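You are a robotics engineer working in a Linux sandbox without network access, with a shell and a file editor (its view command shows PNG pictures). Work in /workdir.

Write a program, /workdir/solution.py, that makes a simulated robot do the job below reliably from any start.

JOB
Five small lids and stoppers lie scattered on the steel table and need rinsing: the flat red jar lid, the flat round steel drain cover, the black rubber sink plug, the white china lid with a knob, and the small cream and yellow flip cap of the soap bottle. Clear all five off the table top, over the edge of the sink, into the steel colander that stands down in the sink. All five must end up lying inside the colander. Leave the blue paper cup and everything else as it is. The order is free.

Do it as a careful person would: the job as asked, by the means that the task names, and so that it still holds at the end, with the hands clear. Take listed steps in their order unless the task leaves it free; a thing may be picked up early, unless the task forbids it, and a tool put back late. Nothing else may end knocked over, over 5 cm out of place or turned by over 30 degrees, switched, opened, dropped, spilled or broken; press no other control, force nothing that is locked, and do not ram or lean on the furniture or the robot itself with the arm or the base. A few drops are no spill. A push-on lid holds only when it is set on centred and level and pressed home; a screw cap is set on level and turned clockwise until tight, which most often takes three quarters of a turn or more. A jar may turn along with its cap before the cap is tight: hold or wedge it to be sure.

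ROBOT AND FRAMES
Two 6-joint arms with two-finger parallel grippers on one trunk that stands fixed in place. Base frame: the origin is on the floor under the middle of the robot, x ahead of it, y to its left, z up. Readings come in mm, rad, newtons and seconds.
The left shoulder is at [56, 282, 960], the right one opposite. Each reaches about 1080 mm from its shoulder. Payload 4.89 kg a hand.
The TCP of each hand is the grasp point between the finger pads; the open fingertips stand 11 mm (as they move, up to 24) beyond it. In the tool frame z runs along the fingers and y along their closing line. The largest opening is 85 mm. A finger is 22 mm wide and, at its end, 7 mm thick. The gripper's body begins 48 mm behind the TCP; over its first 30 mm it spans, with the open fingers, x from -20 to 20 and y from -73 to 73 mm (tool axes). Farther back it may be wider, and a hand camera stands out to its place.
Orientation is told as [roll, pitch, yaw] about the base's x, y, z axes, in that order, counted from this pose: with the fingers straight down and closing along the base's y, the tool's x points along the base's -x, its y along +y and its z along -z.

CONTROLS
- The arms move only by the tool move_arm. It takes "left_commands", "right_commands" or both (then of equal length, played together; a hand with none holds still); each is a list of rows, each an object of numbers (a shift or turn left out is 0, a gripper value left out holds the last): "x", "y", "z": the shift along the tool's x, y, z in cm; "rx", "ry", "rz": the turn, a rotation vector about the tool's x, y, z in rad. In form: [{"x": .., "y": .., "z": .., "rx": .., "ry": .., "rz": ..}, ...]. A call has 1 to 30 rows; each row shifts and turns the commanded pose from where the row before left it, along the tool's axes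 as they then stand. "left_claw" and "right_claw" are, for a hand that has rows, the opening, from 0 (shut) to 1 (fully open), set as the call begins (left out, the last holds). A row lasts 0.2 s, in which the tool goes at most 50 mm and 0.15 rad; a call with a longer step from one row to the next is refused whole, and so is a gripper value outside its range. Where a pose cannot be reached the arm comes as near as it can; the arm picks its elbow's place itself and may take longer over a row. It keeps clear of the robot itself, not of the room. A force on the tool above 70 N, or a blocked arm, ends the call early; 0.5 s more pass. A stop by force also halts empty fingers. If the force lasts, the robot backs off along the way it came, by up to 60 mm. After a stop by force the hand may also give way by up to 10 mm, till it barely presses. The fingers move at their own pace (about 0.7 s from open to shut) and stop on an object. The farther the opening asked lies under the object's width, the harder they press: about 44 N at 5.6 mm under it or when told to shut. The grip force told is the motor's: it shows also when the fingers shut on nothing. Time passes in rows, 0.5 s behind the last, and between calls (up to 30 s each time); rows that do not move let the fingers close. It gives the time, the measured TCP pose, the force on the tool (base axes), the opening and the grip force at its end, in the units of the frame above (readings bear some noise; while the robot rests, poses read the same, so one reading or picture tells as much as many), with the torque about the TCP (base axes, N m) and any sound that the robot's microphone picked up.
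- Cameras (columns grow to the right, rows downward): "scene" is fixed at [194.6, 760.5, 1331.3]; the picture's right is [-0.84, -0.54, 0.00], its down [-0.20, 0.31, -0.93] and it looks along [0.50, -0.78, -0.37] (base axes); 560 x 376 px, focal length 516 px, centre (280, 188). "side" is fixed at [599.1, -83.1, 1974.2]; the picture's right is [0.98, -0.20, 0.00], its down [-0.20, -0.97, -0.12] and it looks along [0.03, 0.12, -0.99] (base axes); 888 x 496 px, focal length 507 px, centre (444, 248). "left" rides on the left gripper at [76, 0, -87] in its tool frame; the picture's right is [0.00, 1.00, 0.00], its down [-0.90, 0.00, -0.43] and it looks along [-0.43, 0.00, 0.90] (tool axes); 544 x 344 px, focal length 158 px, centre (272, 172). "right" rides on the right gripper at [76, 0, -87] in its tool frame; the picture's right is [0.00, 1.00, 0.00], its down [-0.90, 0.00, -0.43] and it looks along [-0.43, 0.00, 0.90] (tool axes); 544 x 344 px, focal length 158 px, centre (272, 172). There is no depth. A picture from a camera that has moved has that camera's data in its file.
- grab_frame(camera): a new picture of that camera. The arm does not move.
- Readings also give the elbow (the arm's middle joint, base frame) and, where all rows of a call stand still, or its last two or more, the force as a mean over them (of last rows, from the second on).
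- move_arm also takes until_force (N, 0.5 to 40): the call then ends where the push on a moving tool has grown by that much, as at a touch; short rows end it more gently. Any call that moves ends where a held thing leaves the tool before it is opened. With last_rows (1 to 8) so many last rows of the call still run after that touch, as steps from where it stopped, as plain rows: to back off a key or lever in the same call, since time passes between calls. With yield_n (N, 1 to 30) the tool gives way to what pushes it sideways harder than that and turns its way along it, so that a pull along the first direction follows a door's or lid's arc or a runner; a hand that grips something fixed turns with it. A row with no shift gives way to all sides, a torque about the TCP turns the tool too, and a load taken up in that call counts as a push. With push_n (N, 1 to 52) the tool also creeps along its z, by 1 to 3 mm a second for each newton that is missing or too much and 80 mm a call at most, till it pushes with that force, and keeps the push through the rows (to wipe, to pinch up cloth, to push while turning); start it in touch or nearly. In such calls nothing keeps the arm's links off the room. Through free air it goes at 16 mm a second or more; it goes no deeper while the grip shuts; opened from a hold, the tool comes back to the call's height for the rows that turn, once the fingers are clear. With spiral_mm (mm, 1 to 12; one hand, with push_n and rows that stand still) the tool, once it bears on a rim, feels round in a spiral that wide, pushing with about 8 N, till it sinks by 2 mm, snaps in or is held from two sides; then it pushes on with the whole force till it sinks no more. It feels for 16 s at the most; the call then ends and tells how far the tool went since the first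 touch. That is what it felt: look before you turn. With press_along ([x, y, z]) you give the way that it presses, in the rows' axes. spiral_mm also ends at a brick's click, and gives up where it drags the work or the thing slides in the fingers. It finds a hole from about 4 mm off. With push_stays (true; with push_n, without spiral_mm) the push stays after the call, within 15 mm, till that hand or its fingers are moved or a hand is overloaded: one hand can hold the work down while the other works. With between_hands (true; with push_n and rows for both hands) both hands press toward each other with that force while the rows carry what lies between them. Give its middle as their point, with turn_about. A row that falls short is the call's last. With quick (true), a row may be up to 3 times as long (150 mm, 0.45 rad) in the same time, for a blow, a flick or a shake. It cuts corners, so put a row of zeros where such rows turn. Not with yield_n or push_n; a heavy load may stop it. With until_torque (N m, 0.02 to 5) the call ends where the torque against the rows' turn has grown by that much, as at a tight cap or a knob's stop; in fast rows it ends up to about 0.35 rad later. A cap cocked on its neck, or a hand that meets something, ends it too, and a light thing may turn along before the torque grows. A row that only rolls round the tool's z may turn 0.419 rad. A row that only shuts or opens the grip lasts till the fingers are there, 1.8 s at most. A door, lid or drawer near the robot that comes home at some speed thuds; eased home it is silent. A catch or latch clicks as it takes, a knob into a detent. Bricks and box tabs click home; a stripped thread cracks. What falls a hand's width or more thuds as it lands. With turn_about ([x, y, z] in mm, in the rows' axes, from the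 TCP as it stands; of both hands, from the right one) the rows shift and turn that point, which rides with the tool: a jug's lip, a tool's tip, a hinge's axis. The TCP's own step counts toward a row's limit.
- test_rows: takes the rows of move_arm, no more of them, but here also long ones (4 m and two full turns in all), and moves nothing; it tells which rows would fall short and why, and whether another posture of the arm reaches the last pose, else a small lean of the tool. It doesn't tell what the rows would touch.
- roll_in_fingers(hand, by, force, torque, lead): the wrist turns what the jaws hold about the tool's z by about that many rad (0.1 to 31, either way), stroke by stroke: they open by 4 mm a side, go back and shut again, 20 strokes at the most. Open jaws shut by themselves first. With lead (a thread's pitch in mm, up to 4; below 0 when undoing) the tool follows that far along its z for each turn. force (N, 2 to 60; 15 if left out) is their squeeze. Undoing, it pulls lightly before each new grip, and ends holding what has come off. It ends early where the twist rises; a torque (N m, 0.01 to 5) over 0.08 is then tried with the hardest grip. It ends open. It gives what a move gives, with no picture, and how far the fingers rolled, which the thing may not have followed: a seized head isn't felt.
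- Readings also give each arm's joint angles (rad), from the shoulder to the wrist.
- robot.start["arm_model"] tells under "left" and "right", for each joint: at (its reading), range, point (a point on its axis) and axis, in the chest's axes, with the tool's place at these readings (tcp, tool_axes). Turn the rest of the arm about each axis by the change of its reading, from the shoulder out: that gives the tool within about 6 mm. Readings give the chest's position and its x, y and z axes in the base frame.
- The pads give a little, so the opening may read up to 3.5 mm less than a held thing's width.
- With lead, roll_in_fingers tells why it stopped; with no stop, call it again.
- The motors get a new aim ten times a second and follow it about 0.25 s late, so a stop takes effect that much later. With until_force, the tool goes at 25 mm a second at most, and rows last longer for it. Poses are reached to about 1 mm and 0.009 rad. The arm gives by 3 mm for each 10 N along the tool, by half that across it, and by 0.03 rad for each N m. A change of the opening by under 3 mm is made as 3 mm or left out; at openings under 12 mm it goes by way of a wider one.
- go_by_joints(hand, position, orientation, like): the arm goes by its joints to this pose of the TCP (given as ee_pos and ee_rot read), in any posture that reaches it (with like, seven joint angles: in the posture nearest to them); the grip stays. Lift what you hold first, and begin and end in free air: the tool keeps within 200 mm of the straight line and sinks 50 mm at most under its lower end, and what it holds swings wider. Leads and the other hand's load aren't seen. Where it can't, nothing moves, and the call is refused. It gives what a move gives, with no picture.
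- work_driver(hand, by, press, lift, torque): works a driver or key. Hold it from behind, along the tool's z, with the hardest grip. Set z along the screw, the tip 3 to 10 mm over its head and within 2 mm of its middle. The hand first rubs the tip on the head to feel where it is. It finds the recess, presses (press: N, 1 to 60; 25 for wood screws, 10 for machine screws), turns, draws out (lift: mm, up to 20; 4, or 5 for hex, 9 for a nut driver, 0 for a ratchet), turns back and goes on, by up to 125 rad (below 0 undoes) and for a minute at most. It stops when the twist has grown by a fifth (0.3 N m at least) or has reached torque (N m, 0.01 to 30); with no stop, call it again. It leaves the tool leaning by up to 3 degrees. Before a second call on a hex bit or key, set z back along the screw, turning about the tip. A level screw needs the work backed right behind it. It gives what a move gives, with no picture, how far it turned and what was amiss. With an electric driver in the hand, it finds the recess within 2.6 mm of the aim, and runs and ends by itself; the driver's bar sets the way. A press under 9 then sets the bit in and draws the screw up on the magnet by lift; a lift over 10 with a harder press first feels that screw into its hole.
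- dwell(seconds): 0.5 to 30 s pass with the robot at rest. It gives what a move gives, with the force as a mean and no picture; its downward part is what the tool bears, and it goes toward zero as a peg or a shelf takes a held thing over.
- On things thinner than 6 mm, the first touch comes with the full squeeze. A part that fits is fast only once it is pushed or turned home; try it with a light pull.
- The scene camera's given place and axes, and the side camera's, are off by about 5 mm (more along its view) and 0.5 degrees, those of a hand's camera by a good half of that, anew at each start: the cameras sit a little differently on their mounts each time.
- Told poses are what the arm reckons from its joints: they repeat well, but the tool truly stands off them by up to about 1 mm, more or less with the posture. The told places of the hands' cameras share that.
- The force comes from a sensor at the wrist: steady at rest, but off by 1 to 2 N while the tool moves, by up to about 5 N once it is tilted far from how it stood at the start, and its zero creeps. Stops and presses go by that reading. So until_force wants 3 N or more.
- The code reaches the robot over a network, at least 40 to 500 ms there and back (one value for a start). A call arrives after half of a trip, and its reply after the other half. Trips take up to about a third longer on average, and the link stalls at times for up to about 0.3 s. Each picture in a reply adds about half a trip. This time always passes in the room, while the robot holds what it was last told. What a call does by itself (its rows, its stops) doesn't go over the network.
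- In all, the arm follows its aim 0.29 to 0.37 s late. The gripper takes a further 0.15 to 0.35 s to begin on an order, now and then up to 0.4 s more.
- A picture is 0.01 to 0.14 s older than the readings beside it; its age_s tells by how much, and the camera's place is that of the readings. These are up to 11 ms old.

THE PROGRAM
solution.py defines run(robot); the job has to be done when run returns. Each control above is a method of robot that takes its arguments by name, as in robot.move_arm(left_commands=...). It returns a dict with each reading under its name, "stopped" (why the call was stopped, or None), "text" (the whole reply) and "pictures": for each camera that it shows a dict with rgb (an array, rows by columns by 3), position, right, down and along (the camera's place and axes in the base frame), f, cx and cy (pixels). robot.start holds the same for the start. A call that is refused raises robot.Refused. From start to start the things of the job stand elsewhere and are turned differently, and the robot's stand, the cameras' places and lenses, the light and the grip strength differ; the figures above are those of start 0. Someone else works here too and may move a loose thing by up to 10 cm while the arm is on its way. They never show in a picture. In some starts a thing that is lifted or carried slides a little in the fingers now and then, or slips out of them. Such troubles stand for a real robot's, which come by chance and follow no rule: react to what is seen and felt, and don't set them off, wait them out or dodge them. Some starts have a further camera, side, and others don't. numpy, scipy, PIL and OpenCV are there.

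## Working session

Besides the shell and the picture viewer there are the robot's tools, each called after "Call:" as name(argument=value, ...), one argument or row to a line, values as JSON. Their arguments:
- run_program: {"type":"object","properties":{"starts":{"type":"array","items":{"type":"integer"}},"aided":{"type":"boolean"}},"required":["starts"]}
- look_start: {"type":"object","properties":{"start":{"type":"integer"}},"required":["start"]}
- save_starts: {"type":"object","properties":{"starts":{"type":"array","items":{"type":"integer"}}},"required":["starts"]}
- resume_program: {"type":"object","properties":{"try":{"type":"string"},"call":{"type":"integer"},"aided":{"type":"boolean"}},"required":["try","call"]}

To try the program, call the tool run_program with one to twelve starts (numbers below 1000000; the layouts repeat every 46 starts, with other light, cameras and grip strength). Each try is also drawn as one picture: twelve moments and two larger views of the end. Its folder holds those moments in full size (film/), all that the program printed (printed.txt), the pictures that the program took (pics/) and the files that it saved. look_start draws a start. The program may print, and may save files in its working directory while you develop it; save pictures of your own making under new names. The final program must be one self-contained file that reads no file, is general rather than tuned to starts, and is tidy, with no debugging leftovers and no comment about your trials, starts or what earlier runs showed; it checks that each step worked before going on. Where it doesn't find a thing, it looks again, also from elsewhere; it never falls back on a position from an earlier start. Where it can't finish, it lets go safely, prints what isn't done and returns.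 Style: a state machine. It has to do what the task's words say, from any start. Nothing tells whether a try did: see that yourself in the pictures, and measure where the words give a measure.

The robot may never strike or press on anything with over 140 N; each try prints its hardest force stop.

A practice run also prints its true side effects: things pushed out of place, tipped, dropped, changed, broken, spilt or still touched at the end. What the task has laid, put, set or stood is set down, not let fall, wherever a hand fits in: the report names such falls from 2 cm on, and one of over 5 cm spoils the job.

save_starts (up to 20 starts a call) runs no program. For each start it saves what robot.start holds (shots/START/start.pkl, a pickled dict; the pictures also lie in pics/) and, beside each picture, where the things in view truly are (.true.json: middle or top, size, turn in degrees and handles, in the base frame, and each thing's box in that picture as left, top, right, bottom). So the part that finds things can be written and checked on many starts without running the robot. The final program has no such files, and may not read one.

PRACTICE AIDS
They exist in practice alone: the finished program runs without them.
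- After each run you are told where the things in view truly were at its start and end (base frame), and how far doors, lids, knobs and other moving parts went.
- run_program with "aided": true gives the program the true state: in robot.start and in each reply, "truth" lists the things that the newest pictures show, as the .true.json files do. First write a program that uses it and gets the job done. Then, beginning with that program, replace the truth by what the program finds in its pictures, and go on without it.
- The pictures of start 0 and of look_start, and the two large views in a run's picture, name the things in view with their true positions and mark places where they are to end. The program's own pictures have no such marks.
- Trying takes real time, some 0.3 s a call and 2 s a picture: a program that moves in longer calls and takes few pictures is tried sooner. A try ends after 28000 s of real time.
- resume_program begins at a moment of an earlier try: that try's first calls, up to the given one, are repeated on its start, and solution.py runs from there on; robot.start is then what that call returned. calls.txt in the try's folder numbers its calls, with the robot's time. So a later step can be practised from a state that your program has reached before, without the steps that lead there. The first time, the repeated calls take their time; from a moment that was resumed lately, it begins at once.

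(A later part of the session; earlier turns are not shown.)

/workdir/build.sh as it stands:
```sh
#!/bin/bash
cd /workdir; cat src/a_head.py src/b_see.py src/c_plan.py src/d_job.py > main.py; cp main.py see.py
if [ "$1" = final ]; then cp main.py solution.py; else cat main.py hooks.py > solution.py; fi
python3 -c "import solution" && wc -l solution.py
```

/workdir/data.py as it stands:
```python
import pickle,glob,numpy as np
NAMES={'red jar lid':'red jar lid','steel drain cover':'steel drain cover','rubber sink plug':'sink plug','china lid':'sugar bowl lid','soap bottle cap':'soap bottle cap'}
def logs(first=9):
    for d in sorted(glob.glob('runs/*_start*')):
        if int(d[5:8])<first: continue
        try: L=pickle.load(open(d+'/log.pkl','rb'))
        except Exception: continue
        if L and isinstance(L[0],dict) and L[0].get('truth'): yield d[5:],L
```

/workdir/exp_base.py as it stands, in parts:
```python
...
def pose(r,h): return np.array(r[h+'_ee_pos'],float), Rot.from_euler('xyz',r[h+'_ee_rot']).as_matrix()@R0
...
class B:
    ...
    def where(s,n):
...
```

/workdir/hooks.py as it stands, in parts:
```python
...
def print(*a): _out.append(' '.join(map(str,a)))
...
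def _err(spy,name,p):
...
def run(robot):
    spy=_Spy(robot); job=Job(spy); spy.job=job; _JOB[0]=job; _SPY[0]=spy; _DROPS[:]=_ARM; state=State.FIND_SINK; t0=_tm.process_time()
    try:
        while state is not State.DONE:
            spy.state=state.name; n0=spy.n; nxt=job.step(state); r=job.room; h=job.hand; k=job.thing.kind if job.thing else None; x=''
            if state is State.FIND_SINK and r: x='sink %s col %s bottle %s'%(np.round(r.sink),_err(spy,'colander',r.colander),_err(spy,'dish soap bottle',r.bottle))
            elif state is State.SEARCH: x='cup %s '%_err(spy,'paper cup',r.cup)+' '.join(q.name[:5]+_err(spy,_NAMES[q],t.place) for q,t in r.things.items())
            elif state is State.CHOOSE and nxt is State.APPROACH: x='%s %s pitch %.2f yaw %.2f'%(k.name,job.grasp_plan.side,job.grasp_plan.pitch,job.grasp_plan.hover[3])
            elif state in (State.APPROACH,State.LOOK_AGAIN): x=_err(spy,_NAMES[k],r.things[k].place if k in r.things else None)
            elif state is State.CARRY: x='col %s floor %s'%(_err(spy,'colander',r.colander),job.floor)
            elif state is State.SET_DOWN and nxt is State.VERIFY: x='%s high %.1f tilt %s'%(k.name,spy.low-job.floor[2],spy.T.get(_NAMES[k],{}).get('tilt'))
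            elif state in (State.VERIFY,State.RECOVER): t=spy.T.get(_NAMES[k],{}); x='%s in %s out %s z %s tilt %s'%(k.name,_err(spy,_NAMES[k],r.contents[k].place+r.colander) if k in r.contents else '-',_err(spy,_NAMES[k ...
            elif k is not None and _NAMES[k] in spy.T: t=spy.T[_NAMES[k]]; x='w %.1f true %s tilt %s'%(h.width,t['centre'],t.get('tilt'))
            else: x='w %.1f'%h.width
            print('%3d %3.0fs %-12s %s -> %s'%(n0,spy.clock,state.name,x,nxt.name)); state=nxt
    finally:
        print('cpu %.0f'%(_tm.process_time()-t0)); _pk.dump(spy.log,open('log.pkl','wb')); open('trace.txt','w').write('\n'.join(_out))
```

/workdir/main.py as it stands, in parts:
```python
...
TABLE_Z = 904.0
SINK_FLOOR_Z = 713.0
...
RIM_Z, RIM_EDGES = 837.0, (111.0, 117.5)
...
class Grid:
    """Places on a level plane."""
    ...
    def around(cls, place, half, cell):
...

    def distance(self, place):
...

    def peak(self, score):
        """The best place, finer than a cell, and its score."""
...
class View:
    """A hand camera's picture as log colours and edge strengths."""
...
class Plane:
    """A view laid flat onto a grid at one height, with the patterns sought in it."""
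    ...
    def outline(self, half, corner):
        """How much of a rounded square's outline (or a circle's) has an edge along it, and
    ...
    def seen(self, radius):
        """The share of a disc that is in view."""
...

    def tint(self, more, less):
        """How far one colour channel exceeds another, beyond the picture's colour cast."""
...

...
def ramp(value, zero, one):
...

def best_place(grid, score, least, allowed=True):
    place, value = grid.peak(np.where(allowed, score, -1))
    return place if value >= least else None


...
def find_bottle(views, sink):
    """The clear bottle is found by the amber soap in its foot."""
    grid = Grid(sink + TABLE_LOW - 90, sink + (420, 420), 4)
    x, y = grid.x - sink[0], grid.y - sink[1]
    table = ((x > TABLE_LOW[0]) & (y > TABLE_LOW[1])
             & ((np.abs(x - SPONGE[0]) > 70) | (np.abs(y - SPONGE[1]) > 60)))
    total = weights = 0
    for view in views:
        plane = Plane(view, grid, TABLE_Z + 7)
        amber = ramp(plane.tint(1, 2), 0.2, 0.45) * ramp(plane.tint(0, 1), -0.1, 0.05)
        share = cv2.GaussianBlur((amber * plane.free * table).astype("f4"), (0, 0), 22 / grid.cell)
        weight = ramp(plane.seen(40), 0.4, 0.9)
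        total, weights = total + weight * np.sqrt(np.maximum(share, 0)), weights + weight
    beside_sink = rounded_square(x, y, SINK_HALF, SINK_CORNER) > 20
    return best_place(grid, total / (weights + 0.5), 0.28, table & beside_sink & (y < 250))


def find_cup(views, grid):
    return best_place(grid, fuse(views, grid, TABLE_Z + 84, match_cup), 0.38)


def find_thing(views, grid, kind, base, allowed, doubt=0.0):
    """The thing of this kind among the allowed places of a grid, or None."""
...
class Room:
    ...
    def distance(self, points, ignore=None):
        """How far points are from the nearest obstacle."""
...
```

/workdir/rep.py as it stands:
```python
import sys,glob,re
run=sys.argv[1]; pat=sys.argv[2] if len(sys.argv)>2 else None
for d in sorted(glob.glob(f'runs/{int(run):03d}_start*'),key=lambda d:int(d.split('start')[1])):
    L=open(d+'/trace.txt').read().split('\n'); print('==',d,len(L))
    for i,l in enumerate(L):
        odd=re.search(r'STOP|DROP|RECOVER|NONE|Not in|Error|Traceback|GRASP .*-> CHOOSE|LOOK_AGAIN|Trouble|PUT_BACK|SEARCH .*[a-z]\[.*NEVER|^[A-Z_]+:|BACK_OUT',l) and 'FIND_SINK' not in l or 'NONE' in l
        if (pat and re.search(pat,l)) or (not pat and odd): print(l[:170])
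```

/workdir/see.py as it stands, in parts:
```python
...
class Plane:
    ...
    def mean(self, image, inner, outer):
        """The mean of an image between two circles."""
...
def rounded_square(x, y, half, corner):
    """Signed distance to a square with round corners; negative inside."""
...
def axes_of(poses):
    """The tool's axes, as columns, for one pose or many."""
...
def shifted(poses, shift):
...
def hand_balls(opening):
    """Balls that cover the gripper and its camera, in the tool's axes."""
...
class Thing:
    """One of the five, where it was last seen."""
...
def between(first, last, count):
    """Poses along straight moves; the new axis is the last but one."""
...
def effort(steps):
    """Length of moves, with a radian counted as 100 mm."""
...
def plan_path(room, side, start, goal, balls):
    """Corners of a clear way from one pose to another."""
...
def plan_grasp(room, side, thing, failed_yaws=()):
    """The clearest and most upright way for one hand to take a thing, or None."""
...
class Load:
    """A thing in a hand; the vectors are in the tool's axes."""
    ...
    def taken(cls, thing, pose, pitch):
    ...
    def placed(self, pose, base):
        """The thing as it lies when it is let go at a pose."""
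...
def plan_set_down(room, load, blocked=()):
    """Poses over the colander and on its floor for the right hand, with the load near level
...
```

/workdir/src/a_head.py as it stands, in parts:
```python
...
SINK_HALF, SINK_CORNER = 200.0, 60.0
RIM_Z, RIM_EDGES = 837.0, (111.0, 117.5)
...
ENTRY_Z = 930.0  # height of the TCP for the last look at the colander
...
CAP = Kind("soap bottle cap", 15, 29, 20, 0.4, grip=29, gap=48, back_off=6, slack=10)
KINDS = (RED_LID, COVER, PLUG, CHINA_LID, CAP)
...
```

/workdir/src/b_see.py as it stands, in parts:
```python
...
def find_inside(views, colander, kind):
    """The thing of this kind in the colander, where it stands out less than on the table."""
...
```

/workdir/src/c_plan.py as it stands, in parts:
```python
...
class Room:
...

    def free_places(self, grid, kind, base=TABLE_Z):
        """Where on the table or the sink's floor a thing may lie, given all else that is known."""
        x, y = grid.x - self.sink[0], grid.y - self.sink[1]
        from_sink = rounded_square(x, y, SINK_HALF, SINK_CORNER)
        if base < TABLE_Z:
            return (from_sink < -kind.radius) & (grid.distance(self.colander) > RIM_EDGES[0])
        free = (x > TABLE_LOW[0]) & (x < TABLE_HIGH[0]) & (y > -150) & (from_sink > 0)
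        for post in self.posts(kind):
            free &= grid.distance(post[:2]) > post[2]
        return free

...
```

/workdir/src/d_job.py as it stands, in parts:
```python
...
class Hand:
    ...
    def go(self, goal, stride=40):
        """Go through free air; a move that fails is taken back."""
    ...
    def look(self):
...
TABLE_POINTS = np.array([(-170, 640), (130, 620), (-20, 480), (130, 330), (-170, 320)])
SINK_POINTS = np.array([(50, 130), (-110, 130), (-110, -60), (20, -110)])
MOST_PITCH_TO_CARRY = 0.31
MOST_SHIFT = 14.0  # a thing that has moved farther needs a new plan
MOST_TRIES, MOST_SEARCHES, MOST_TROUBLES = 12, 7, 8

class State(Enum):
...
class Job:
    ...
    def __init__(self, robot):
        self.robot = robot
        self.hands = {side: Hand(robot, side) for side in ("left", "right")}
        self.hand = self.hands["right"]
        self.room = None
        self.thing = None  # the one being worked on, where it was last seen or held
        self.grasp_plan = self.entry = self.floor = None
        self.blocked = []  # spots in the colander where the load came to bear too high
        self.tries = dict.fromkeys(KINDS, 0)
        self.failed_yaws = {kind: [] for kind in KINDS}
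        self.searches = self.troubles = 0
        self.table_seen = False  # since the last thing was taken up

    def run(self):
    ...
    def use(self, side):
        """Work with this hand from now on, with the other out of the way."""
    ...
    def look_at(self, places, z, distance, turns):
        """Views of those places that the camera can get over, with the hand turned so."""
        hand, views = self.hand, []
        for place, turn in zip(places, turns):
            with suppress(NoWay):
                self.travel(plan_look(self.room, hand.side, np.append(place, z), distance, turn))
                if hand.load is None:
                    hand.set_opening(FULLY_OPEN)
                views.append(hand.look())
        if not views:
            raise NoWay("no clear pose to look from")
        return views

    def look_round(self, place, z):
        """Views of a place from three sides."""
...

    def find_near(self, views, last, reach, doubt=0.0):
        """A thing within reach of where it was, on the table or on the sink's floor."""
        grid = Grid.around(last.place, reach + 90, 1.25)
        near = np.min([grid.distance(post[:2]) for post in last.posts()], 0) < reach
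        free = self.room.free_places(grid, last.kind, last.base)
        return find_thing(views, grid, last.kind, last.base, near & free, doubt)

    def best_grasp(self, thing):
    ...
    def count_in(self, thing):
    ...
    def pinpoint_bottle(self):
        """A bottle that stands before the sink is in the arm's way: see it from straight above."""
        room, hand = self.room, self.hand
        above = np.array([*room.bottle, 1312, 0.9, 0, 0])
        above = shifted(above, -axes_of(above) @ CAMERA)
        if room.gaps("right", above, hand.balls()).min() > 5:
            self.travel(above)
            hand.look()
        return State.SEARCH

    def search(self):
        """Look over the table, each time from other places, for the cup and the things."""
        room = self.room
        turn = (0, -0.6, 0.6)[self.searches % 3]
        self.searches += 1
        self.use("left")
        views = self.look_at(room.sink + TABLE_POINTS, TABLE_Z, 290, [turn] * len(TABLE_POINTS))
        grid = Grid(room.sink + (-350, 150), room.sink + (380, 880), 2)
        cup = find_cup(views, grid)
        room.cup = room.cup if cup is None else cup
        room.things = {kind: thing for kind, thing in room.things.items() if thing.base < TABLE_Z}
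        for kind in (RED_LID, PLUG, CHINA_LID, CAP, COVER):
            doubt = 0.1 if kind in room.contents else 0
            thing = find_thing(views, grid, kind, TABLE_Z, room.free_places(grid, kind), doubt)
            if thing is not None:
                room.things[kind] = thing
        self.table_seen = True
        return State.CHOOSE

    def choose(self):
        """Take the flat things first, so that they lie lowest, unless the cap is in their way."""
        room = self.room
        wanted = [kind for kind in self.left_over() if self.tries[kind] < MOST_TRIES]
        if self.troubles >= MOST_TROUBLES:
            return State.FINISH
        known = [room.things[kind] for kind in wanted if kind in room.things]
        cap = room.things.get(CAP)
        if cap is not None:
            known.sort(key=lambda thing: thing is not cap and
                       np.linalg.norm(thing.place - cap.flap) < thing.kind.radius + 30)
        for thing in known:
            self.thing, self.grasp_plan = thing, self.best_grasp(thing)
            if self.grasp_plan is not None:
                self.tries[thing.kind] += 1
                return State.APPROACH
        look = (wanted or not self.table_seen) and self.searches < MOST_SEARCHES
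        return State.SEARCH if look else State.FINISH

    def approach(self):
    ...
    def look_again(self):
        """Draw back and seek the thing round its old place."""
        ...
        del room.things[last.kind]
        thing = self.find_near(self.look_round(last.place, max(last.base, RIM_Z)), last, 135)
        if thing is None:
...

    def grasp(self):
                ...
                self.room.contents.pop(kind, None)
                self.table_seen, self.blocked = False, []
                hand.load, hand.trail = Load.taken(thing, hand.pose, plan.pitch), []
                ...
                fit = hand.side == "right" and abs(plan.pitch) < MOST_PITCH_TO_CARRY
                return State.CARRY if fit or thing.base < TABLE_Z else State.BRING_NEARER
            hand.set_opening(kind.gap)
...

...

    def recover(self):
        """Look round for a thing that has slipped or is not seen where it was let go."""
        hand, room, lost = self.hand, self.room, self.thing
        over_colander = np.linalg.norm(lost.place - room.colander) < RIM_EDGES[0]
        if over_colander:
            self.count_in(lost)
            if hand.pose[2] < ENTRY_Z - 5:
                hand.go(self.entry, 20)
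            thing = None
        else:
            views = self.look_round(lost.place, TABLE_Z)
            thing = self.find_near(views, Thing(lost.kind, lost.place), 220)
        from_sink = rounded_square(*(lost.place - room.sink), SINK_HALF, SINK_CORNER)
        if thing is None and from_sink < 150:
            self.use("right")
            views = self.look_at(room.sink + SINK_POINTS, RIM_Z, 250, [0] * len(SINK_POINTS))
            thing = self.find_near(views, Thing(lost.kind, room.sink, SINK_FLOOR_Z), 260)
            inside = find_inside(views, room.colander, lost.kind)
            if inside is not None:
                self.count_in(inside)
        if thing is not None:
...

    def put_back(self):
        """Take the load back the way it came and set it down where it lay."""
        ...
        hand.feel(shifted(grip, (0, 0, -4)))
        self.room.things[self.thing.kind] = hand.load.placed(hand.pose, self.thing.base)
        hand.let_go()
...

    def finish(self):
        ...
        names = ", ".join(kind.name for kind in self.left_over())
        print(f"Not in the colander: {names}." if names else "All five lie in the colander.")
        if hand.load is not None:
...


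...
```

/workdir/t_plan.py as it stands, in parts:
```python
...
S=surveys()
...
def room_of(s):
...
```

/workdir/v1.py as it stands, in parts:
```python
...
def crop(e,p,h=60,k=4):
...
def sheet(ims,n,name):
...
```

```bash
cd /workdir && sed -i 's/^_ARM=\[.*/_ARM=[]/' hooks.py && cat > t_pin.py <<'EOF'
from main import *
from data import logs
from v1 import crop,sheet
import sys
ims=[]
for name,L in logs(int(sys.argv[1]) if len(sys.argv)>1 else 14):
    for e in L:
        if e['state']!='PINPOINT_BOTTLE': continue
        t=e['truth']['dish soap bottle']; c=np.array(t['centre'][:2]); v=View(e['pic'])
        rough=v.position[:2]
        grid=Grid.around(rough,70,0.7)
        out=[]
        for z in (1140,1147,1154):
          for r in (11.5,13,14.5):
            pl=Plane(v,grid,z); s,seen=pl.outline(r,r)
            p,val=grid.peak(np.where(grid.distance(rough)<40,s,-1))
            s2=np.where((grid.distance(rough)<40)&(grid.distance(p)>8),s,-1).max()
            out.append('z%d r%.1f e%s %.2f/%.2f'%(z,r,np.round(p-c),val,s2))
        print(name,t,'rough err',np.round(rough-c),'camz',v.position[2]); print('   '+'\n   '.join(out))
        ims.append(crop(e,(*c,1100),60,3))
sheet(ims,4,'tmp.png')
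EOF
python3 t_pin.py
```

```text
014_start121 {'name': 'dish soap bottle', 'centre': [591.0, -414.0, 1029.0], 'size': [103.0, 59.0, 250.0], 'yaw': 81.0, 'tilt': 0, 'foot_top_z': [904.0, 1154.0]} rough err [16. -1.] camz 1311.0
   z1140 r11.5 e[2. 2.] 0.56/0.35
   z1140 r13.0 e[-1.  3.] 0.42/0.36
   z1140 r14.5 e[  3. -10.] 0.40/0.39
   z1147 r11.5 e[3. 1.] 0.49/0.33
   z1147 r13.0 e[ 0. -0.] 0.40/0.33
   z1147 r14.5 e[3. 8.] 0.43/0.42
   z1154 r11.5 e[1. 3.] 0.43/0.33
   z1154 r13.0 e[1. 0.] 0.39/0.37
   z1154 r14.5 e[5. 9.] 0.52/0.43
014_start59 {'name': 'dish soap bottle', 'centre': [599.0, -335.0, 1029.0], 'size': [103.0, 59.0, 250.0], 'yaw': 123.0, 'tilt': 0, 'foot_top_z': [904.0, 1154.0]} rough err [ 3. -3.] camz 1310.4
   z1140 r11.5 e[-4.  3.] 0.75/0.37
   z1140 r13.0 e[-7.  3.] 0.62/0.48
   z1140 r14.5 e[-5.  6.] 0.61/0.58
   z1147 r11.5 e[-3.  2.] 0.69/0.38
   z1147 r13.0 e[-7.  3.] 0.60/0.50
   z1147 r14.5 e[-1. -5.] 0.62/0.61
   z1154 r11.5 e[-5.  2.] 0.61/0.40
   z1154 r13.0 e[-4.  5.] 0.61/0.57
   z1154 r14.5 e[-1. -5.] 0.62/0.62
014_start64 {'name': 'dish soap bottle', 'centre': [510.0, -482.0, 1029.0], 'size': [103.0, 59.0, 250.0], 'yaw': -143.0, 'tilt': 0, 'foot_top_z': [904.0, 1154.0]} rough err [24. -4.] camz 1310.7
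   z1140 r11.5 e[1. 1.] 0.51/0.32
   z1140 r13.0 e[ 1. -1.] 0.43/0.34
   z1140 r14.5 e[51. 18.] 0.36/0.36
   z1147 r11.5 e[ 2. -0.] 0.54/0.31
   z1147 r13.0 e[ 2. -2.] 0.36/0.35
   z1147 r14.5 e[50. 18.] 0.37/0.37
   z1154 r11.5 e[ 3. -1.] 0.52/0.33
   z1154 r13.0 e[ 1. -3.] 0.36/0.36
   z1154 r14.5 e[50. 16.] 0.38/0.35
014_start71 {'name': 'dish soap bottle', 'centre': [548.0, -415.0, 1029.0], 'size': [103.0, 59.0, 250.0], 'yaw': 170.0, 'tilt': 0, 'foot_top_z': [904.0, 1154.0]} rough err [-21. -10.] camz 1312.2
   z1140 r11.5 e[2. 3.] 0.67/0.40
   z1140 r13.0 e[2. 2.] 0.55/0.42
   z1140 r14.5 e[-10.  -7.] 0.43/0.41
   z1147 r11.5 e[1. 2.] 0.68/0.38
   z1147 r13.0 e[0. 0.] 0.43/0.39
   z1147 r14.5 e[-7. -3.] 0.45/0.39
   z1154 r11.5 e[0. 1.] 0.65/0.36
   z1154 r13.0 e[-11.  -7.] 0.40/0.39
   z1154 r14.5 e[-8. -4.] 0.45/0.36
```

```bash
cd /workdir && cat > t_pin.py <<'EOF'
from main import *
from data import logs
from v1 import crop,sheet
import sys
ims=[]
for name,L in logs(int(sys.argv[1]) if len(sys.argv)>1 else 14):
    for e in L:
        if e['state']!='PINPOINT_BOTTLE': continue
        t=e['truth']['dish soap bottle']; c=np.array(t['centre'][:2]); v=View(e['pic'])
        rough=v.position[:2]
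        grid=Grid.around(rough,70,1.0)
        out=[]
        for z in (1145,):
          for r in (8,9,10,10.5,11,11.5,12):
            pl=Plane(v,grid,z); s,seen=pl.outline(r,r)
            p,val=grid.peak(np.where(grid.distance(rough)<36,s,-1))
            s2=np.where((grid.distance(rough)<36)&(grid.distance(p)>8),s,-1).max()
            out.append('z%d r%.1f e%s %.2f/%.2f'%(z,r,np.round(p-c),val,s2))
        print(name,'rough err',np.round(rough-c),'camz',v.position[2]); print('   '+'\n   '.join(out))
        ims.append(crop(e,(*c,1145),36,5))
sheet(ims,4,'tmp.png')
EOF
python3 t_pin.py
```

```text
014_start121 rough err [16. -1.] camz 1311.0
   z1145 r8.0 e[6. 2.] 0.52/0.33
   z1145 r9.0 e[4. 2.] 0.59/0.37
   z1145 r10.0 e[2. 2.] 0.60/0.33
   z1145 r10.5 e[2. 3.] 0.60/0.34
   z1145 r11.0 e[2. 3.] 0.56/0.33
   z1145 r11.5 e[3. 3.] 0.49/0.32
   z1145 r12.0 e[2. 2.] 0.41/0.31
014_start59 rough err [ 3. -3.] camz 1310.4
   z1145 r8.0 e[-2.  2.] 0.66/0.38
   z1145 r9.0 e[-2.  1.] 0.79/0.39
   z1145 r10.0 e[-2.  1.] 0.72/0.33
   z1145 r10.5 e[-4.  2.] 0.72/0.32
   z1145 r11.0 e[-4.  2.] 0.71/0.34
   z1145 r11.5 e[-4.  2.] 0.65/0.36
   z1145 r12.0 e[-5.  2.] 0.60/0.37
014_start64 rough err [24. -4.] camz 1310.7
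   z1145 r8.0 e[ 5. -2.] 0.40/0.25
   z1145 r9.0 e[ 5. -1.] 0.45/0.30
   z1145 r10.0 e[ 4. -1.] 0.44/0.31
   z1145 r10.5 e[1. 0.] 0.46/0.32
   z1145 r11.0 e[1. 0.] 0.47/0.32
   z1145 r11.5 e[2. 0.] 0.48/0.30
   z1145 r12.0 e[ 2. -0.] 0.46/0.31
014_start71 rough err [-21. -10.] camz 1312.2
   z1145 r8.0 e[-0. -0.] 0.66/0.46
   z1145 r9.0 e[-0.  0.] 0.67/0.49
   z1145 r10.0 e[0. 2.] 0.58/0.43
   z1145 r10.5 e[1. 3.] 0.62/0.42
   z1145 r11.0 e[1. 2.] 0.63/0.40
   z1145 r11.5 e[2. 2.] 0.65/0.36
   z1145 r12.0 e[1. 2.] 0.63/0.35
```

View /workdir/tmp.png

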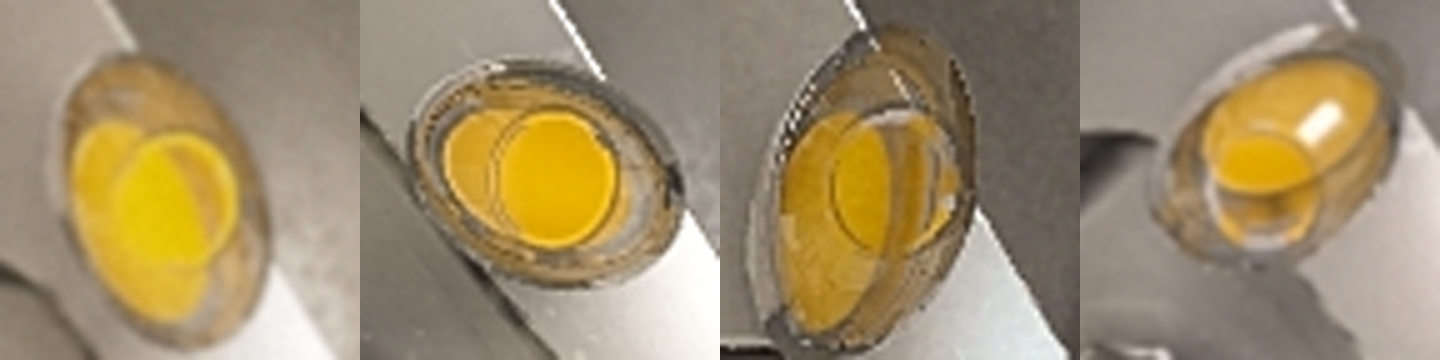

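```bash
cd /workdir && cat > t_pin2.py <<'EOF'
from main import *
from data import logs
import sys
for name,L in logs(int(sys.argv[1]) if len(sys.argv)>1 else 14):
    for e in L:
        if e['state']!='PINPOINT_BOTTLE': continue
        t=e['truth']['dish soap bottle']; c=np.array(t['centre'][:2]); v=View(e['pic'])
        rough=v.position[:2]
        grid=Grid.around(rough,130,2)
        out=[]
        for z in (930,980,1030):
            pl=Plane(v,grid,z)
            for lo,hi in((0.1,0.2),(0.2,0.45)):
                a=ramp(pl.tint(1,2),lo,hi)*(grid.distance(rough)<90)*pl.free
                p=np.array([(a*grid.x).sum(),(a*grid.y).sum()])/a.sum()
                out.append('z%d %.1f e%s A%d'%(z,lo,np.round(p-c),a.sum()*4))
        print(name,'rough err',np.round(rough-c),' | '.join(out))
EOF
python3 t_pin2.py
```

```text
014_start121 rough err [16. -1.] z930 0.1 e[-7.  0.] A6530 | z930 0.2 e[-5.  1.] A4955 | z980 0.1 e[-4.  0.] A4943 | z980 0.2 e[-2.  1.] A3751 | z1030 0.1 e[-1. -0.] A3569 | z1030 0.2 e[0. 1.] A2704
014_start59 rough err [ 3. -3.] z930 0.1 e[-3.  3.] A5947 | z930 0.2 e[-3. -0.] A4189 | z980 0.1 e[-2.  2.] A4497 | z980 0.2 e[-2. -0.] A3163 | z1030 0.1 e[-1.  1.] A3247 | z1030 0.2 e[-1. -1.] A2278
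014_start64 rough err [24. -4.] z930 0.1 e[-13.   3.] A6364 | z930 0.2 e[-7.  4.] A4521 | z980 0.1 e[-9.  2.] A4890 | z980 0.2 e[-3.  3.] A3417 | z1030 0.1 e[-4.  1.] A3523 | z1030 0.2 e[1. 2.] A2462
014_start71 rough err [-21. -10.] z930 0.1 e[10.  9.] A5602 | z930 0.2 e[8. 7.] A4015 | z980 0.1 e[7. 6.] A4294 | z980 0.2 e[4. 5.] A3039 | z1030 0.1 e[3. 4.] A3094 | z1030 0.2 e[0. 3.] A2192
```

```bash
cd /workdir && cat t_sd.py; echo ------; cat dev.py; echo ------; cat t_plan.py; ls shots | head -50 | tr '\n' ' '; nproc
```

```text
from t_plan import *
import see
ids=[int(a) for a in sys.argv[1:]] or list(S)
REPS=int(__import__("os").environ.get("REPS",5)); rng=np.random.default_rng(1)
for i in ids:
  for rep in range(REPS):
    s=S[i]; r=room_of(s); out=''; t0=time.time()
    if rep and r.bottle is not None: r.bottle=r.bottle+np.array([(0,0),(0,-20),(0,20),(20,-8),(-18,-12)])[rep]; r.colander=r.colander+rng.normal(size=2)*3
    for k in KINDS:
      try:
        t=Thing(k,r.sink+(-170,340),flap=r.sink+(-170,304) if k is CAP else None); r.things={}
        g=plan_grasp(r,'right',t)
        load=Load.taken(t,g.touch,g.pitch); e,f=plan_set_down(r,load)
        m2=r.gaps('right',between(e,f,40),hand_balls(k.gap))[:,10:-3]
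        c=load.placed(shifted(f,(*-r.colander,0)),0); r.contents[k]=c
        tilt=np.arccos(min(1,(axes_of(f)@load.up)[2])); foot=(f[:3]+axes_of(f)@load.foot)[2]-734.5
        out+='|r%2.0f h%3.0f t%.2f g%2.0f(%d)'%(np.linalg.norm(c.place),foot,tilt,m2.min(),m2.min(0).argmin()+10)
      except NoWay as ex: out+='| %s'%ex
    print('%2d'%i,out,'%.0fs'%(time.time()-t0),flush=True)
------
import json,pickle,glob,numpy as np,cv2
def load(f):
    j=json.load(open(f[:-4]+'.json')); p={k:(np.array(v) if isinstance(v,list) else v) for k,v in j.items()}
    p['rgb']=cv2.imread(f)[:,:,::-1].copy(); return p
def proj(p,X):
    d=np.asarray(X,float)-p['position']; z=d@p['along']
    return np.stack([p['cx']+p['f']*(d@p['right'])/z,p['cy']+p['f']*(d@p['down'])/z],-1)
def ray(p,u,v): return p['along']+(u-p['cx'])/p['f']*p['right']+(v-p['cy'])/p['f']*p['down']
def rect(p,x0,x1,y0,y1,z,s=1.):
    X,Y=np.meshgrid(np.arange(x0,x1,s),np.arange(y0,y1,s),indexing='ij')
    uv=proj(p,np.stack([X,Y,X*0+z],-1)).astype('f4')-0.5
    return cv2.remap(p['rgb'],uv[...,0],uv[...,1],cv2.INTER_CUBIC)
def vplane(p,o,d,a0,a1,z0,z1,s=1.):
    Z,A=np.meshgrid(np.arange(z1,z0,-s),np.arange(a0,a1,s),indexing='ij')
    uv=proj(p,np.stack([o[0]+A*d[0],o[1]+A*d[1],Z],-1)).astype('f4')-0.5
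    im=cv2.remap(p['rgb'],uv[...,0],uv[...,1],cv2.INTER_CUBIC)
    return im
def gridl(im,a0,b0,s,step,sb=1):
    im=im.copy()
    for c in range(im.shape[1]):
        a=a0+c*s
        if abs(a/step-round(a/step))*step<s/2: im[:,c]=im[:,c]*0.6+np.array([0,100,0]); cv2.putText(im,str(int(round(a))),(c,10),0,0.35,(255,0,0))
    for r in range(im.shape[0]):
        b=b0+sb*r*s
        if abs(b/step-round(b/step))*step<s/2: im[r]=im[r]*0.6+np.array([0,100,0]); cv2.putText(im,str(int(round(b))),(0,r),0,0.35,(255,0,0))
    return im
def save(f,im): cv2.imwrite(f,im[:,:,::-1] if im.ndim==3 else im)
def shot(i): return pickle.load(open(f'shots/{i}/start.pkl','rb'))
def truth(i):
    th={}
    for f in glob.glob(f'shots/{i}/pics/*.true.json'):
        for t in json.load(open(f))['things']: th[t['name']]=t
    return th
def surveys():
    out={}
    for d in sorted(glob.glob('runs/00[456]_start*')):
        i=int(d.split('start')[1]); log=pickle.load(open(d+'/log.pkl','rb')); th={}; pics={}
        for tag,r in log:
            for t in r.get('truth',[]): th[t['name']]=t
            if tag=='start':
                for c,p in r['pictures'].items(): pics['0'+c]=p
            elif tag!='move': pics[tag]=list(r['pictures'].values())[0]
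        sx=th['dish brush']['centre'][0]-250 if 'dish brush' in th else th['tap spout']['pivot'][0]-274
        out[i]=dict(truth=th,pics=pics,sink=np.array([sx,th['red jar lid']['centre'][1]-368]),start=log[0][1],moves=[r for t,r in log if t=='move'])
    return dict(sorted(out.items()))
------
from dev import *; from see import *
import time,sys
S=surveys()
N={RED_LID:'red jar lid',COVER:'steel drain cover',PLUG:'sink plug',CHINA_LID:'sugar bowl lid',CAP:'soap bottle cap'}
def room_of(s):
    T=s['truth']; r=Room(s['sink']+(5,1)); c=lambda n: np.array(T[n]['centre'][:2])
    r.colander=c('colander'); r.cup=c('paper cup')
    if 'dish soap bottle' in T: r.bottle=c('dish soap bottle')
    for k,n in N.items(): r.things[k]=Thing(k,c(n),flap=c(n)+(0,-36) if k is CAP else None)
    return r
if __name__=='__main__':
  # kinematics check
  for m in S[3]['moves'][:12:2]:
    for side in ('left','right'):
        p=pose_of(side,m[side+'_ee_pos'],m[side+'_ee_rot']); c,r,l=arm_balls(side,p[None],axes_of(p[None]))
        print(side,p.round(2),(c[0,-1]-m[side+'_elbow']).round(),l.round(),m[side+'_joint angles'][-1])
  for i,s in S.items():
    r=room_of(s); out=''; t0=time.time()
    for k in KINDS:
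        t=r.things[k]; g={h:plan_grasp(r,h,t) for h in ('right','left')}
        out+=' | '+' '.join('%s%5.2f c%.1f'%(h[0],x.pitch,x.cost) if x else h[0]+' --       ' for h,x in g.items())
    print('%2d'%i,out,'%.1f'%(time.time()-t0))
0 1 10 11 12 13 14 15 16 17 18 19 2 20 21 22 23 24 25 26 27 28 29 3 4 5 6 7 8 9 2
```

```bash
cd /workdir && cat > t_gap.py <<'EOF'
from t_plan import *
import pickle,os
ids=[int(a) for a in sys.argv[1:]] or list(S)[::2]
def over_gap(r,load,poses):
    ax=axes_of(poses); foot=poses[:,:3]+ax@load.foot
    fs=rounded_square(foot[:,0]-r.sink[0],foot[:,1]-r.sink[1],SINK_HALF,SINK_CORNER)
    return (fs<15)&(np.linalg.norm(foot[:,:2]-r.colander,axis=1)>RIM_EDGES[0]-20),foot
cases=[]
if not os.path.exists('tmp/cases.pkl'):
  for i in S:
    s=S[i]; r=room_of(s); r.bottle_doubt=10
    for k in KINDS:
      try:
        t=r.things.pop(k); g=plan_grasp(r,'right',t)
        if g is None or abs(g.pitch)>0.31:
            t=Thing(k,r.sink+(-150,350),flap=r.sink+(-150,314) if k is CAP else None); keep=r.things; r.things={}; g=plan_grasp(r,'right',t)
        else: keep=r.things
        load=Load.taken(t,g.touch,g.pitch); e,f=plan_set_down(r,load)
        import copy
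        cases.append((i,copy.deepcopy(r),load,shifted(g.hover,(0,0,8)),e,f)); r.things=keep
        r.contents[k]=load.placed(shifted(f,(*-r.colander,0)),0)
      except NoWay as ex: print(i,k.name,ex)
  pickle.dump(cases,open('tmp/cases.pkl','wb'))
cases=pickle.load(open('tmp/cases.pkl','rb'))
if __name__=='__main__':
  X=[]
  for i,r,load,h,e,f in cases:
    balls=np.vstack([hand_balls(load.kind.grip),load.balls]); t0=time.time()
    try: path=[h]+(plan_carry(r,h,e,load,balls) if 'plan_carry' in globals() else plan_path(r,'right',h,e,balls))
    except NoWay as ex: print(i,load.kind.name,ex); continue
    T=G=0; zmax=0
    for a,b in zip(path[:-1],path[1:]):
        c=b-a
        if effort(c)<=1: continue
        n=int(max(np.linalg.norm(c[:3])/40,(abs(c[3])+np.linalg.norm(c[4:]))/0.14))+1
        g,foot=over_gap(r,load,between(a,b,100)); T+=0.2*n+0.8; G+=0.2*n*g.mean()+0.8*g[-1]; zmax=max(zmax,foot[:,2].max())
    X.append((T,G,zmax,time.time()-t0))
    if G>1.5 and len(sys.argv)>1: print(i,load.kind.name,'T %.1f gap %.1f zmax %.0f'%(T,G,zmax),len(path), 'entry r %.0f'%np.linalg.norm(foot[-1,:2]-r.colander))
  X=np.array(X); print(len(X),'mean T,G,z,cpu',X.mean(0).round(2),'90%',np.percentile(X,90,0).round(2),'max',X.max(0).round(2))
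EOF
time python3 t_gap.py 1
```

```text
1 rubber sink plug T 5.0 gap 1.5 zmax 956 4 entry r 44
3 soap bottle cap T 6.4 gap 2.2 zmax 963 2 entry r 44
5 steel drain cover T 4.2 gap 1.7 zmax 940 2 entry r 31
7 steel drain cover T 4.6 gap 2.4 zmax 940 2 entry r 50
7 china lid T 5.8 gap 1.9 zmax 955 4 entry r 35
9 steel drain cover T 4.8 gap 2.0 zmax 940 2 entry r 34
9 soap bottle cap T 5.2 gap 1.8 zmax 963 2 entry r 34
10 steel drain cover T 4.4 gap 2.0 zmax 940 2 entry r 33
13 red jar lid T 5.8 gap 2.0 zmax 963 4 entry r 40
13 steel drain cover T 4.6 gap 1.8 zmax 959 4 entry r 33
15 soap bottle cap T 5.4 gap 1.7 zmax 963 2 entry r 37
18 steel drain cover T 5.4 gap 2.5 zmax 940 2 entry r 44
18 rubber sink plug T 5.4 gap 1.8 zmax 953 4 entry r 45
20 steel drain cover T 4.8 gap 1.6 zmax 940 2 entry r 36
20 china lid T 5.2 gap 1.5 zmax 962 4 entry r 34
21 soap bottle cap T 5.6 gap 1.5 zmax 963 2 entry r 32
24 red jar lid T 5.0 gap 2.0 zmax 951 4 entry r 26
25 rubber sink plug T 5.6 gap 1.7 zmax 953 4 entry r 43
26 soap bottle cap T 6.8 gap 3.8 zmax 963 4 entry r 32
27 steel drain cover T 4.2 gap 1.6 zmax 940 4 entry r 34
28 steel drain cover T 4.4 gap 1.8 zmax 940 2 entry r 33
29 red jar lid T 5.6 gap 2.2 zmax 972 4 entry r 21
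29 steel drain cover T 4.6 gap 2.9 zmax 973 4 entry r 21
29 rubber sink plug T 6.4 gap 1.7 zmax 953 4 entry r 38
29 soap bottle cap T 9.2 gap 5.2 zmax 965 4 entry r 45
46 steel drain cover T 5.0 gap 1.6 zmax 940 2 entry r 38
46 soap bottle cap T 6.8 gap 2.0 zmax 965 4 entry r 36
150 mean T,G,z,cpu [3.9800e+00 1.1000e+00 9.5169e+02 3.4000e-01] 90% [  5.8    1.81 963.     0.97] max [  9.2    5.21 973.25   1.2 ]
real	3m33.864s
user	3m23.633s
sys	0m10.088s
```

```bash
cd /workdir && cat > t_red.py <<'EOF'
from main import *
from data import logs
from v1 import crop,sheet
ims=[]
for name,L in logs(14):
    n=0
    for e in L:
        t=e['truth'].get('red jar lid')
        if t and 'red jar lid' in e['now'] and t.get('tilt',0)>120 and n<4:
            c=np.array(t['centre']); v=View(e['pic'],e['laden']); g=Grid.around(c[:2],90,1.25); pl=Plane(v,g,c[2]+2)
            i=np.unravel_index(np.argmin(g.distance(c)),g.x.shape); red=pl.tint(0,1)
            print(name,e['state'],t['centre'],t['tilt'],'dist %.0f'%np.linalg.norm(c-v.position),'seen %.2f'%pl.seen(27)[i],'shape %.2f'%pl.outline(26.5,26.5)[0][i],[round(float(pl.mean(red,a,b)[i]),2) for a,b in((0,20),(20,27),(23,28),(31,41))])
            ims.append(crop(e,c,30,4)); n+=1
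sheet(ims,6,'tmp.png')
EOF
python3 t_red.py
```

```text
014_start121 RECOVER [745.0, -215.0, 716.0] 180 dist 427 seen 1.00 shape 0.67 [-0.02, 0.02, 0.02, 0.01]
014_start121 RECOVER [745.0, -215.0, 716.0] 180 dist 433 seen 1.00 shape 0.65 [-0.02, 0.01, 0.01, 0.01]
014_start121 RECOVER [745.0, -215.0, 716.0] 180 dist 416 seen 1.00 shape 0.53 [-0.02, 0.01, 0.01, 0.01]
014_start121 RECOVER [745.0, -215.0, 716.0] 180 dist 365 seen 0.70 shape 0.56 [-0.03, 0.01, 0.02, 0.02]
014_start21 RECOVER [785.0, -121.0, 716.0] 180 dist 408 seen 1.00 shape 0.23 [-0.01, 0.02, 0.01, 0.0]
014_start21 RECOVER [785.0, -121.0, 716.0] 180 dist 425 seen 1.00 shape 0.36 [-0.02, 0.02, 0.03, 0.0]
014_start21 RECOVER [785.0, -121.0, 716.0] 180 dist 411 seen 1.00 shape -0.09 [0.01, 0.01, 0.01, 0.0]
014_start21 RECOVER [785.0, -121.0, 716.0] 180 dist 355 seen 1.00 shape 0.03 [0.01, 0.01, 0.01, -0.0]
014_start64 RECOVER [632.0, -193.0, 716.0] 180 dist 422 seen 1.00 shape 0.60 [-0.01, 0.04, 0.04, 0.0]
014_start64 RECOVER [632.0, -193.0, 716.0] 180 dist 426 seen 1.00 shape 0.61 [-0.01, 0.02, 0.03, 0.01]
014_start64 RECOVER [632.0, -193.0, 716.0] 180 dist 413 seen 1.00 shape 0.51 [-0.01, 0.02, 0.02, 0.0]
014_start64 RECOVER [632.0, -193.0, 716.0] 180 dist 383 seen 1.00 shape 0.51 [0.0, 0.05, 0.05, -0.0]
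014_start71 RECOVER [728.0, -218.0, 716.0] 180 dist 428 seen 1.00 shape 0.30 [0.0, 0.03, 0.04, 0.01]
014_start71 RECOVER [728.0, -218.0, 716.0] 180 dist 432 seen 1.00 shape 0.73 [-0.0, 0.04, 0.05, 0.01]
014_start71 RECOVER [728.0, -218.0, 716.0] 180 dist 416 seen 1.00 shape 0.11 [0.01, 0.02, 0.02, 0.0]
014_start71 RECOVER [728.0, -218.0, 716.0] 180 dist 373 seen 1.00 shape 0.07 [0.01, 0.01, 0.01, 0.0]
```

View /workdir/tmp.png

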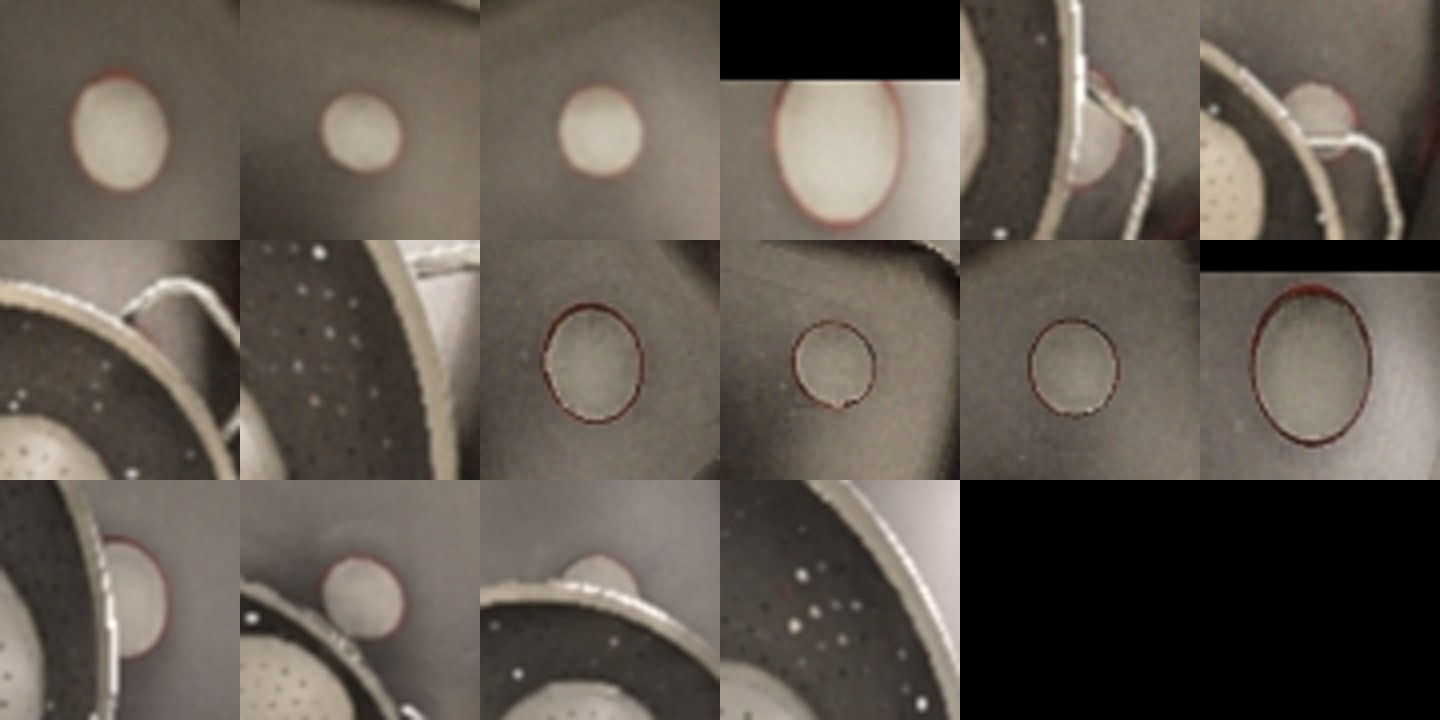

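```bash
cd /workdir && python3 - <<'EOF'
import re
def sub(f,a,b):
    s=open(f).read(); assert s.count(a)==1,(f,a,s.count(a)); open(f,'w').write(s.replace(a,b))
B,C,D='src/b_see.py','src/c_plan.py','src/d_job.py'
sub(B,'''def best_place(''','''def match_soap(plane, where=True):
    """Score for the amber soap in the foot of the clear bottle."""
    amber = ramp(plane.tint(1, 2), 0.2, 0.45) * ramp(plane.tint(0, 1), -0.1, 0.05)
    share = cv2.GaussianBlur((amber * plane.free * where).astype("f4"), (0, 0), 22 / plane.cell)
    return np.sqrt(np.maximum(share, 0))


def best_place(''')
sub(B,'''    """The clear bottle is found by the amber soap in its foot."""
''','''    """The bottle's place, roughly, from slanting views."""
''')
sub(B,'''        amber = ramp(plane.tint(1, 2), 0.2, 0.45) * ramp(plane.tint(0, 1), -0.1, 0.05)
        share = cv2.GaussianBlur((amber * plane.free * table).astype("f4"), (0, 0), 22 / grid.cell)
        weight = ramp(plane.seen(40), 0.4, 0.9)
        total, weights = total + weight * np.sqrt(np.maximum(share, 0)), weights + weight
''','''        weight = ramp(plane.seen(40), 0.4, 0.9)
        total, weights = total + weight * match_soap(plane, table), weights + weight
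''')
sub(B,'''def find_cup(''','''def find_bottle_below(view):
    """The bottle's place from straight above, where the soap tints the whole of it."""
    grid = Grid.around(view.position[:2], 130, 2)
    score = match_soap(Plane(view, grid, TABLE_Z + 125))
    return best_place(grid, score, 0.5, grid.distance(view.position) < 45)


def find_cup(''')
sub(D,'''        """A bottle that stands before the sink is in the arm's way: see it from straight above."""
''','''        """The bottle may be in the arm's way: see it from straight above, where there is room."""
''')
sub(D,'''            hand.look()
        return State.SEARCH
''','''            bottle = find_bottle_below(hand.look())
            if bottle is not None:
                room.bottle, room.bottle_doubt = bottle, 11.0
        return State.SEARCH
''')
# no pick-up from the sink's floor
sub(C,'''    def free_places(self, grid, kind, base=TABLE_Z):
        """Where on the table or the sink's floor a thing may lie, given all else that is known."""
''','''    def free_places(self, grid, kind):
        """Where on the table a thing may lie, given all else that is known."""
''')
sub(C,'''        if base < TABLE_Z:
            return (from_sink < -kind.radius) & (grid.distance(self.colander) > RIM_EDGES[0])
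''','')
sub(D,'''    def find_near(self, views, last, reach, doubt=0.0):
        """A thing within reach of where it was, on the table or on the sink's floor."""
''','''    def find_near(self, views, last, reach):
        """A thing on the table, within reach of where it was."""
''')
sub(D,'''        free = self.room.free_places(grid, last.kind, last.base)
        return find_thing(views, grid, last.kind, last.base, near & free, doubt)
''','''        free = self.room.free_places(grid, last.kind)
        return find_thing(views, grid, last.kind, TABLE_Z, near & free)
''')
sub(D,'''        room.things = {kind: thing for kind, thing in room.things.items() if thing.base < TABLE_Z}
''','''        room.things = {}
''')
sub(D,'''self.look_round(last.place, max(last.base, RIM_Z))''','''self.look_round(last.place, TABLE_Z)''')
sub(D,'''return State.CARRY if fit or thing.base < TABLE_Z else State.BRING_NEARER''','''return State.CARRY if fit else State.BRING_NEARER''')
sub(D,'''            thing = self.find_near(views, Thing(lost.kind, room.sink, SINK_FLOOR_Z), 260)
''','')
sub(D,'''hand.load.placed(hand.pose, self.thing.base)''','''hand.load.placed(hand.pose, TABLE_Z)''')
EOF
./build.sh; grep -n "look_round" src/d_job.py; python3 - <<'EOF'
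import sys; sys.path.insert(0,'/workdir')
import os; os.chdir('/workdir')
from main import *
from data import logs
for name,L in logs(14):
    for e in L:
        if e['state']=='PINPOINT_BOTTLE':
            v=View(e['pic']); g=Grid.around(v.position[:2],130,2)
            print(name,find_bottle_below(v)-e['truth']['dish soap bottle']['centre'][:2],match_soap(Plane(v,g,1029)).max())
EOF
```

```text
1294 solution.py
195:    def look_round(self, place, z):
312:        thing = self.find_near(self.look_round(last.place, TABLE_Z), last, 135)
365:                colander = find_colander(self.look_round(room.colander, TABLE_Z), room.sink)
413:            views = self.look_round(lost.place, TABLE_Z)
014_start121 [-0.25116172  1.26761931] 0.7626081
014_start59 [-1.11076408 -1.1842102 ] 0.7232991
014_start64 [0.35374888 2.16074792] 0.7352978
014_start71 [1.29327444 2.11707109] 0.69632816
```

```bash
cd /workdir && cat > /tmp/sub.py <<'EOF'
def sub(f,a,b):
    s=open(f).read(); assert s.count(a)==1,(f,a,s.count(a)); open(f,'w').write(s.replace(a,b))
A,B,C,D='src/a_head.py','src/b_see.py','src/c_plan.py','src/d_job.py'
EOF
cp /tmp/sub.py sub.py; python3 - <<'EOF'
from sub import *
sub(D,'''SINK_POINTS = np.array([(50, 130), (-110, 130), (-110, -60), (20, -110)])
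''','''SINK_POINTS = np.array([(50, 130), (-110, 130), (-110, -60), (20, -110)])
# For each search in a row: how far the points on the table are shifted, and the hand's turn.
SEARCHES = (((0, 0), 0.0), ((50, -60), -0.6), ((-50, 60), 0.6))
''')
sub(D,'''MOST_TRIES, MOST_SEARCHES, MOST_TROUBLES = 12, 7, 8''','''MOST_TRIES, MOST_TROUBLES = 12, 8''')
sub(D,'''        self.searches = self.troubles = 0
        self.table_seen = False  # since the last thing was taken up
''','''        self.searches = 0  # since a thing was last taken up
        self.troubles = 0
''')
sub(D,'''        turn = (0, -0.6, 0.6)[self.searches % 3]
        self.searches += 1
        self.use("left")
        views = self.look_at(room.sink + TABLE_POINTS, TABLE_Z, 290, [turn] * len(TABLE_POINTS))
''','''        shift, turn = SEARCHES[self.searches]
        self.searches += 1
        self.use("left")
        places = room.sink + TABLE_POINTS + shift
        views = self.look_at(places, TABLE_Z, 290, [turn] * len(places))
''')
sub(D,'''        self.table_seen = True
''','')
sub(D,'''        look = (wanted or not self.table_seen) and self.searches < MOST_SEARCHES
        return State.SEARCH if look else State.FINISH
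''','''        return State.SEARCH if self.searches < (len(SEARCHES) if wanted else 1) else State.FINISH
''')
sub(D,'''self.table_seen, self.blocked = False, []''','''self.searches, self.blocked = 0, []''')
s=open(D).read(); i=s.index('    def recover(self):'); j=s.index('    def put_back(self):')
s=s[:i]+'''    def recover(self):
        """Look round for a thing that has slipped or is not seen where it was let go."""
        hand, room, lost = self.hand, self.room, self.thing
        from_sink = rounded_square(*(lost.place - room.sink), SINK_HALF, SINK_CORNER)
        if np.linalg.norm(lost.place - room.colander) > RIM_EDGES[0]:
            thing = self.find_near(self.look_round(lost.place, TABLE_Z), lost, 220)
            if thing is not None:
                room.things[lost.kind] = thing
                return State.CHOOSE
        elif hand.pose[2] < ENTRY_Z - 5:
            hand.go(self.entry, 20)
        if from_sink < 150:
            self.use("right")
            views = self.look_at(room.sink + SINK_POINTS, RIM_Z, 250, [0] * len(SINK_POINTS))
            thing = find_inside(views, room.colander, lost.kind)
            if thing is not None:
                self.count_in(thing)
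        return State.CHOOSE

'''+s[j:]
open(D,'w').write(s)
sub(D,'''print(f"Not in the colander: {names}." if names''','''print(f"Not seen in the colander: {names}." if names''')
sub('hooks.py','''            elif state is State.SEARCH:''','''            elif state is State.PINPOINT_BOTTLE: x='bottle %s doubt %d'%(_err(spy,'dish soap bottle',r.bottle),r.bottle_doubt)
            elif state is State.SEARCH:''')
sub('rep.py','Not in|','Not seen|slipped|')
EOF
./build.sh
```

```text
1292 solution.py
```

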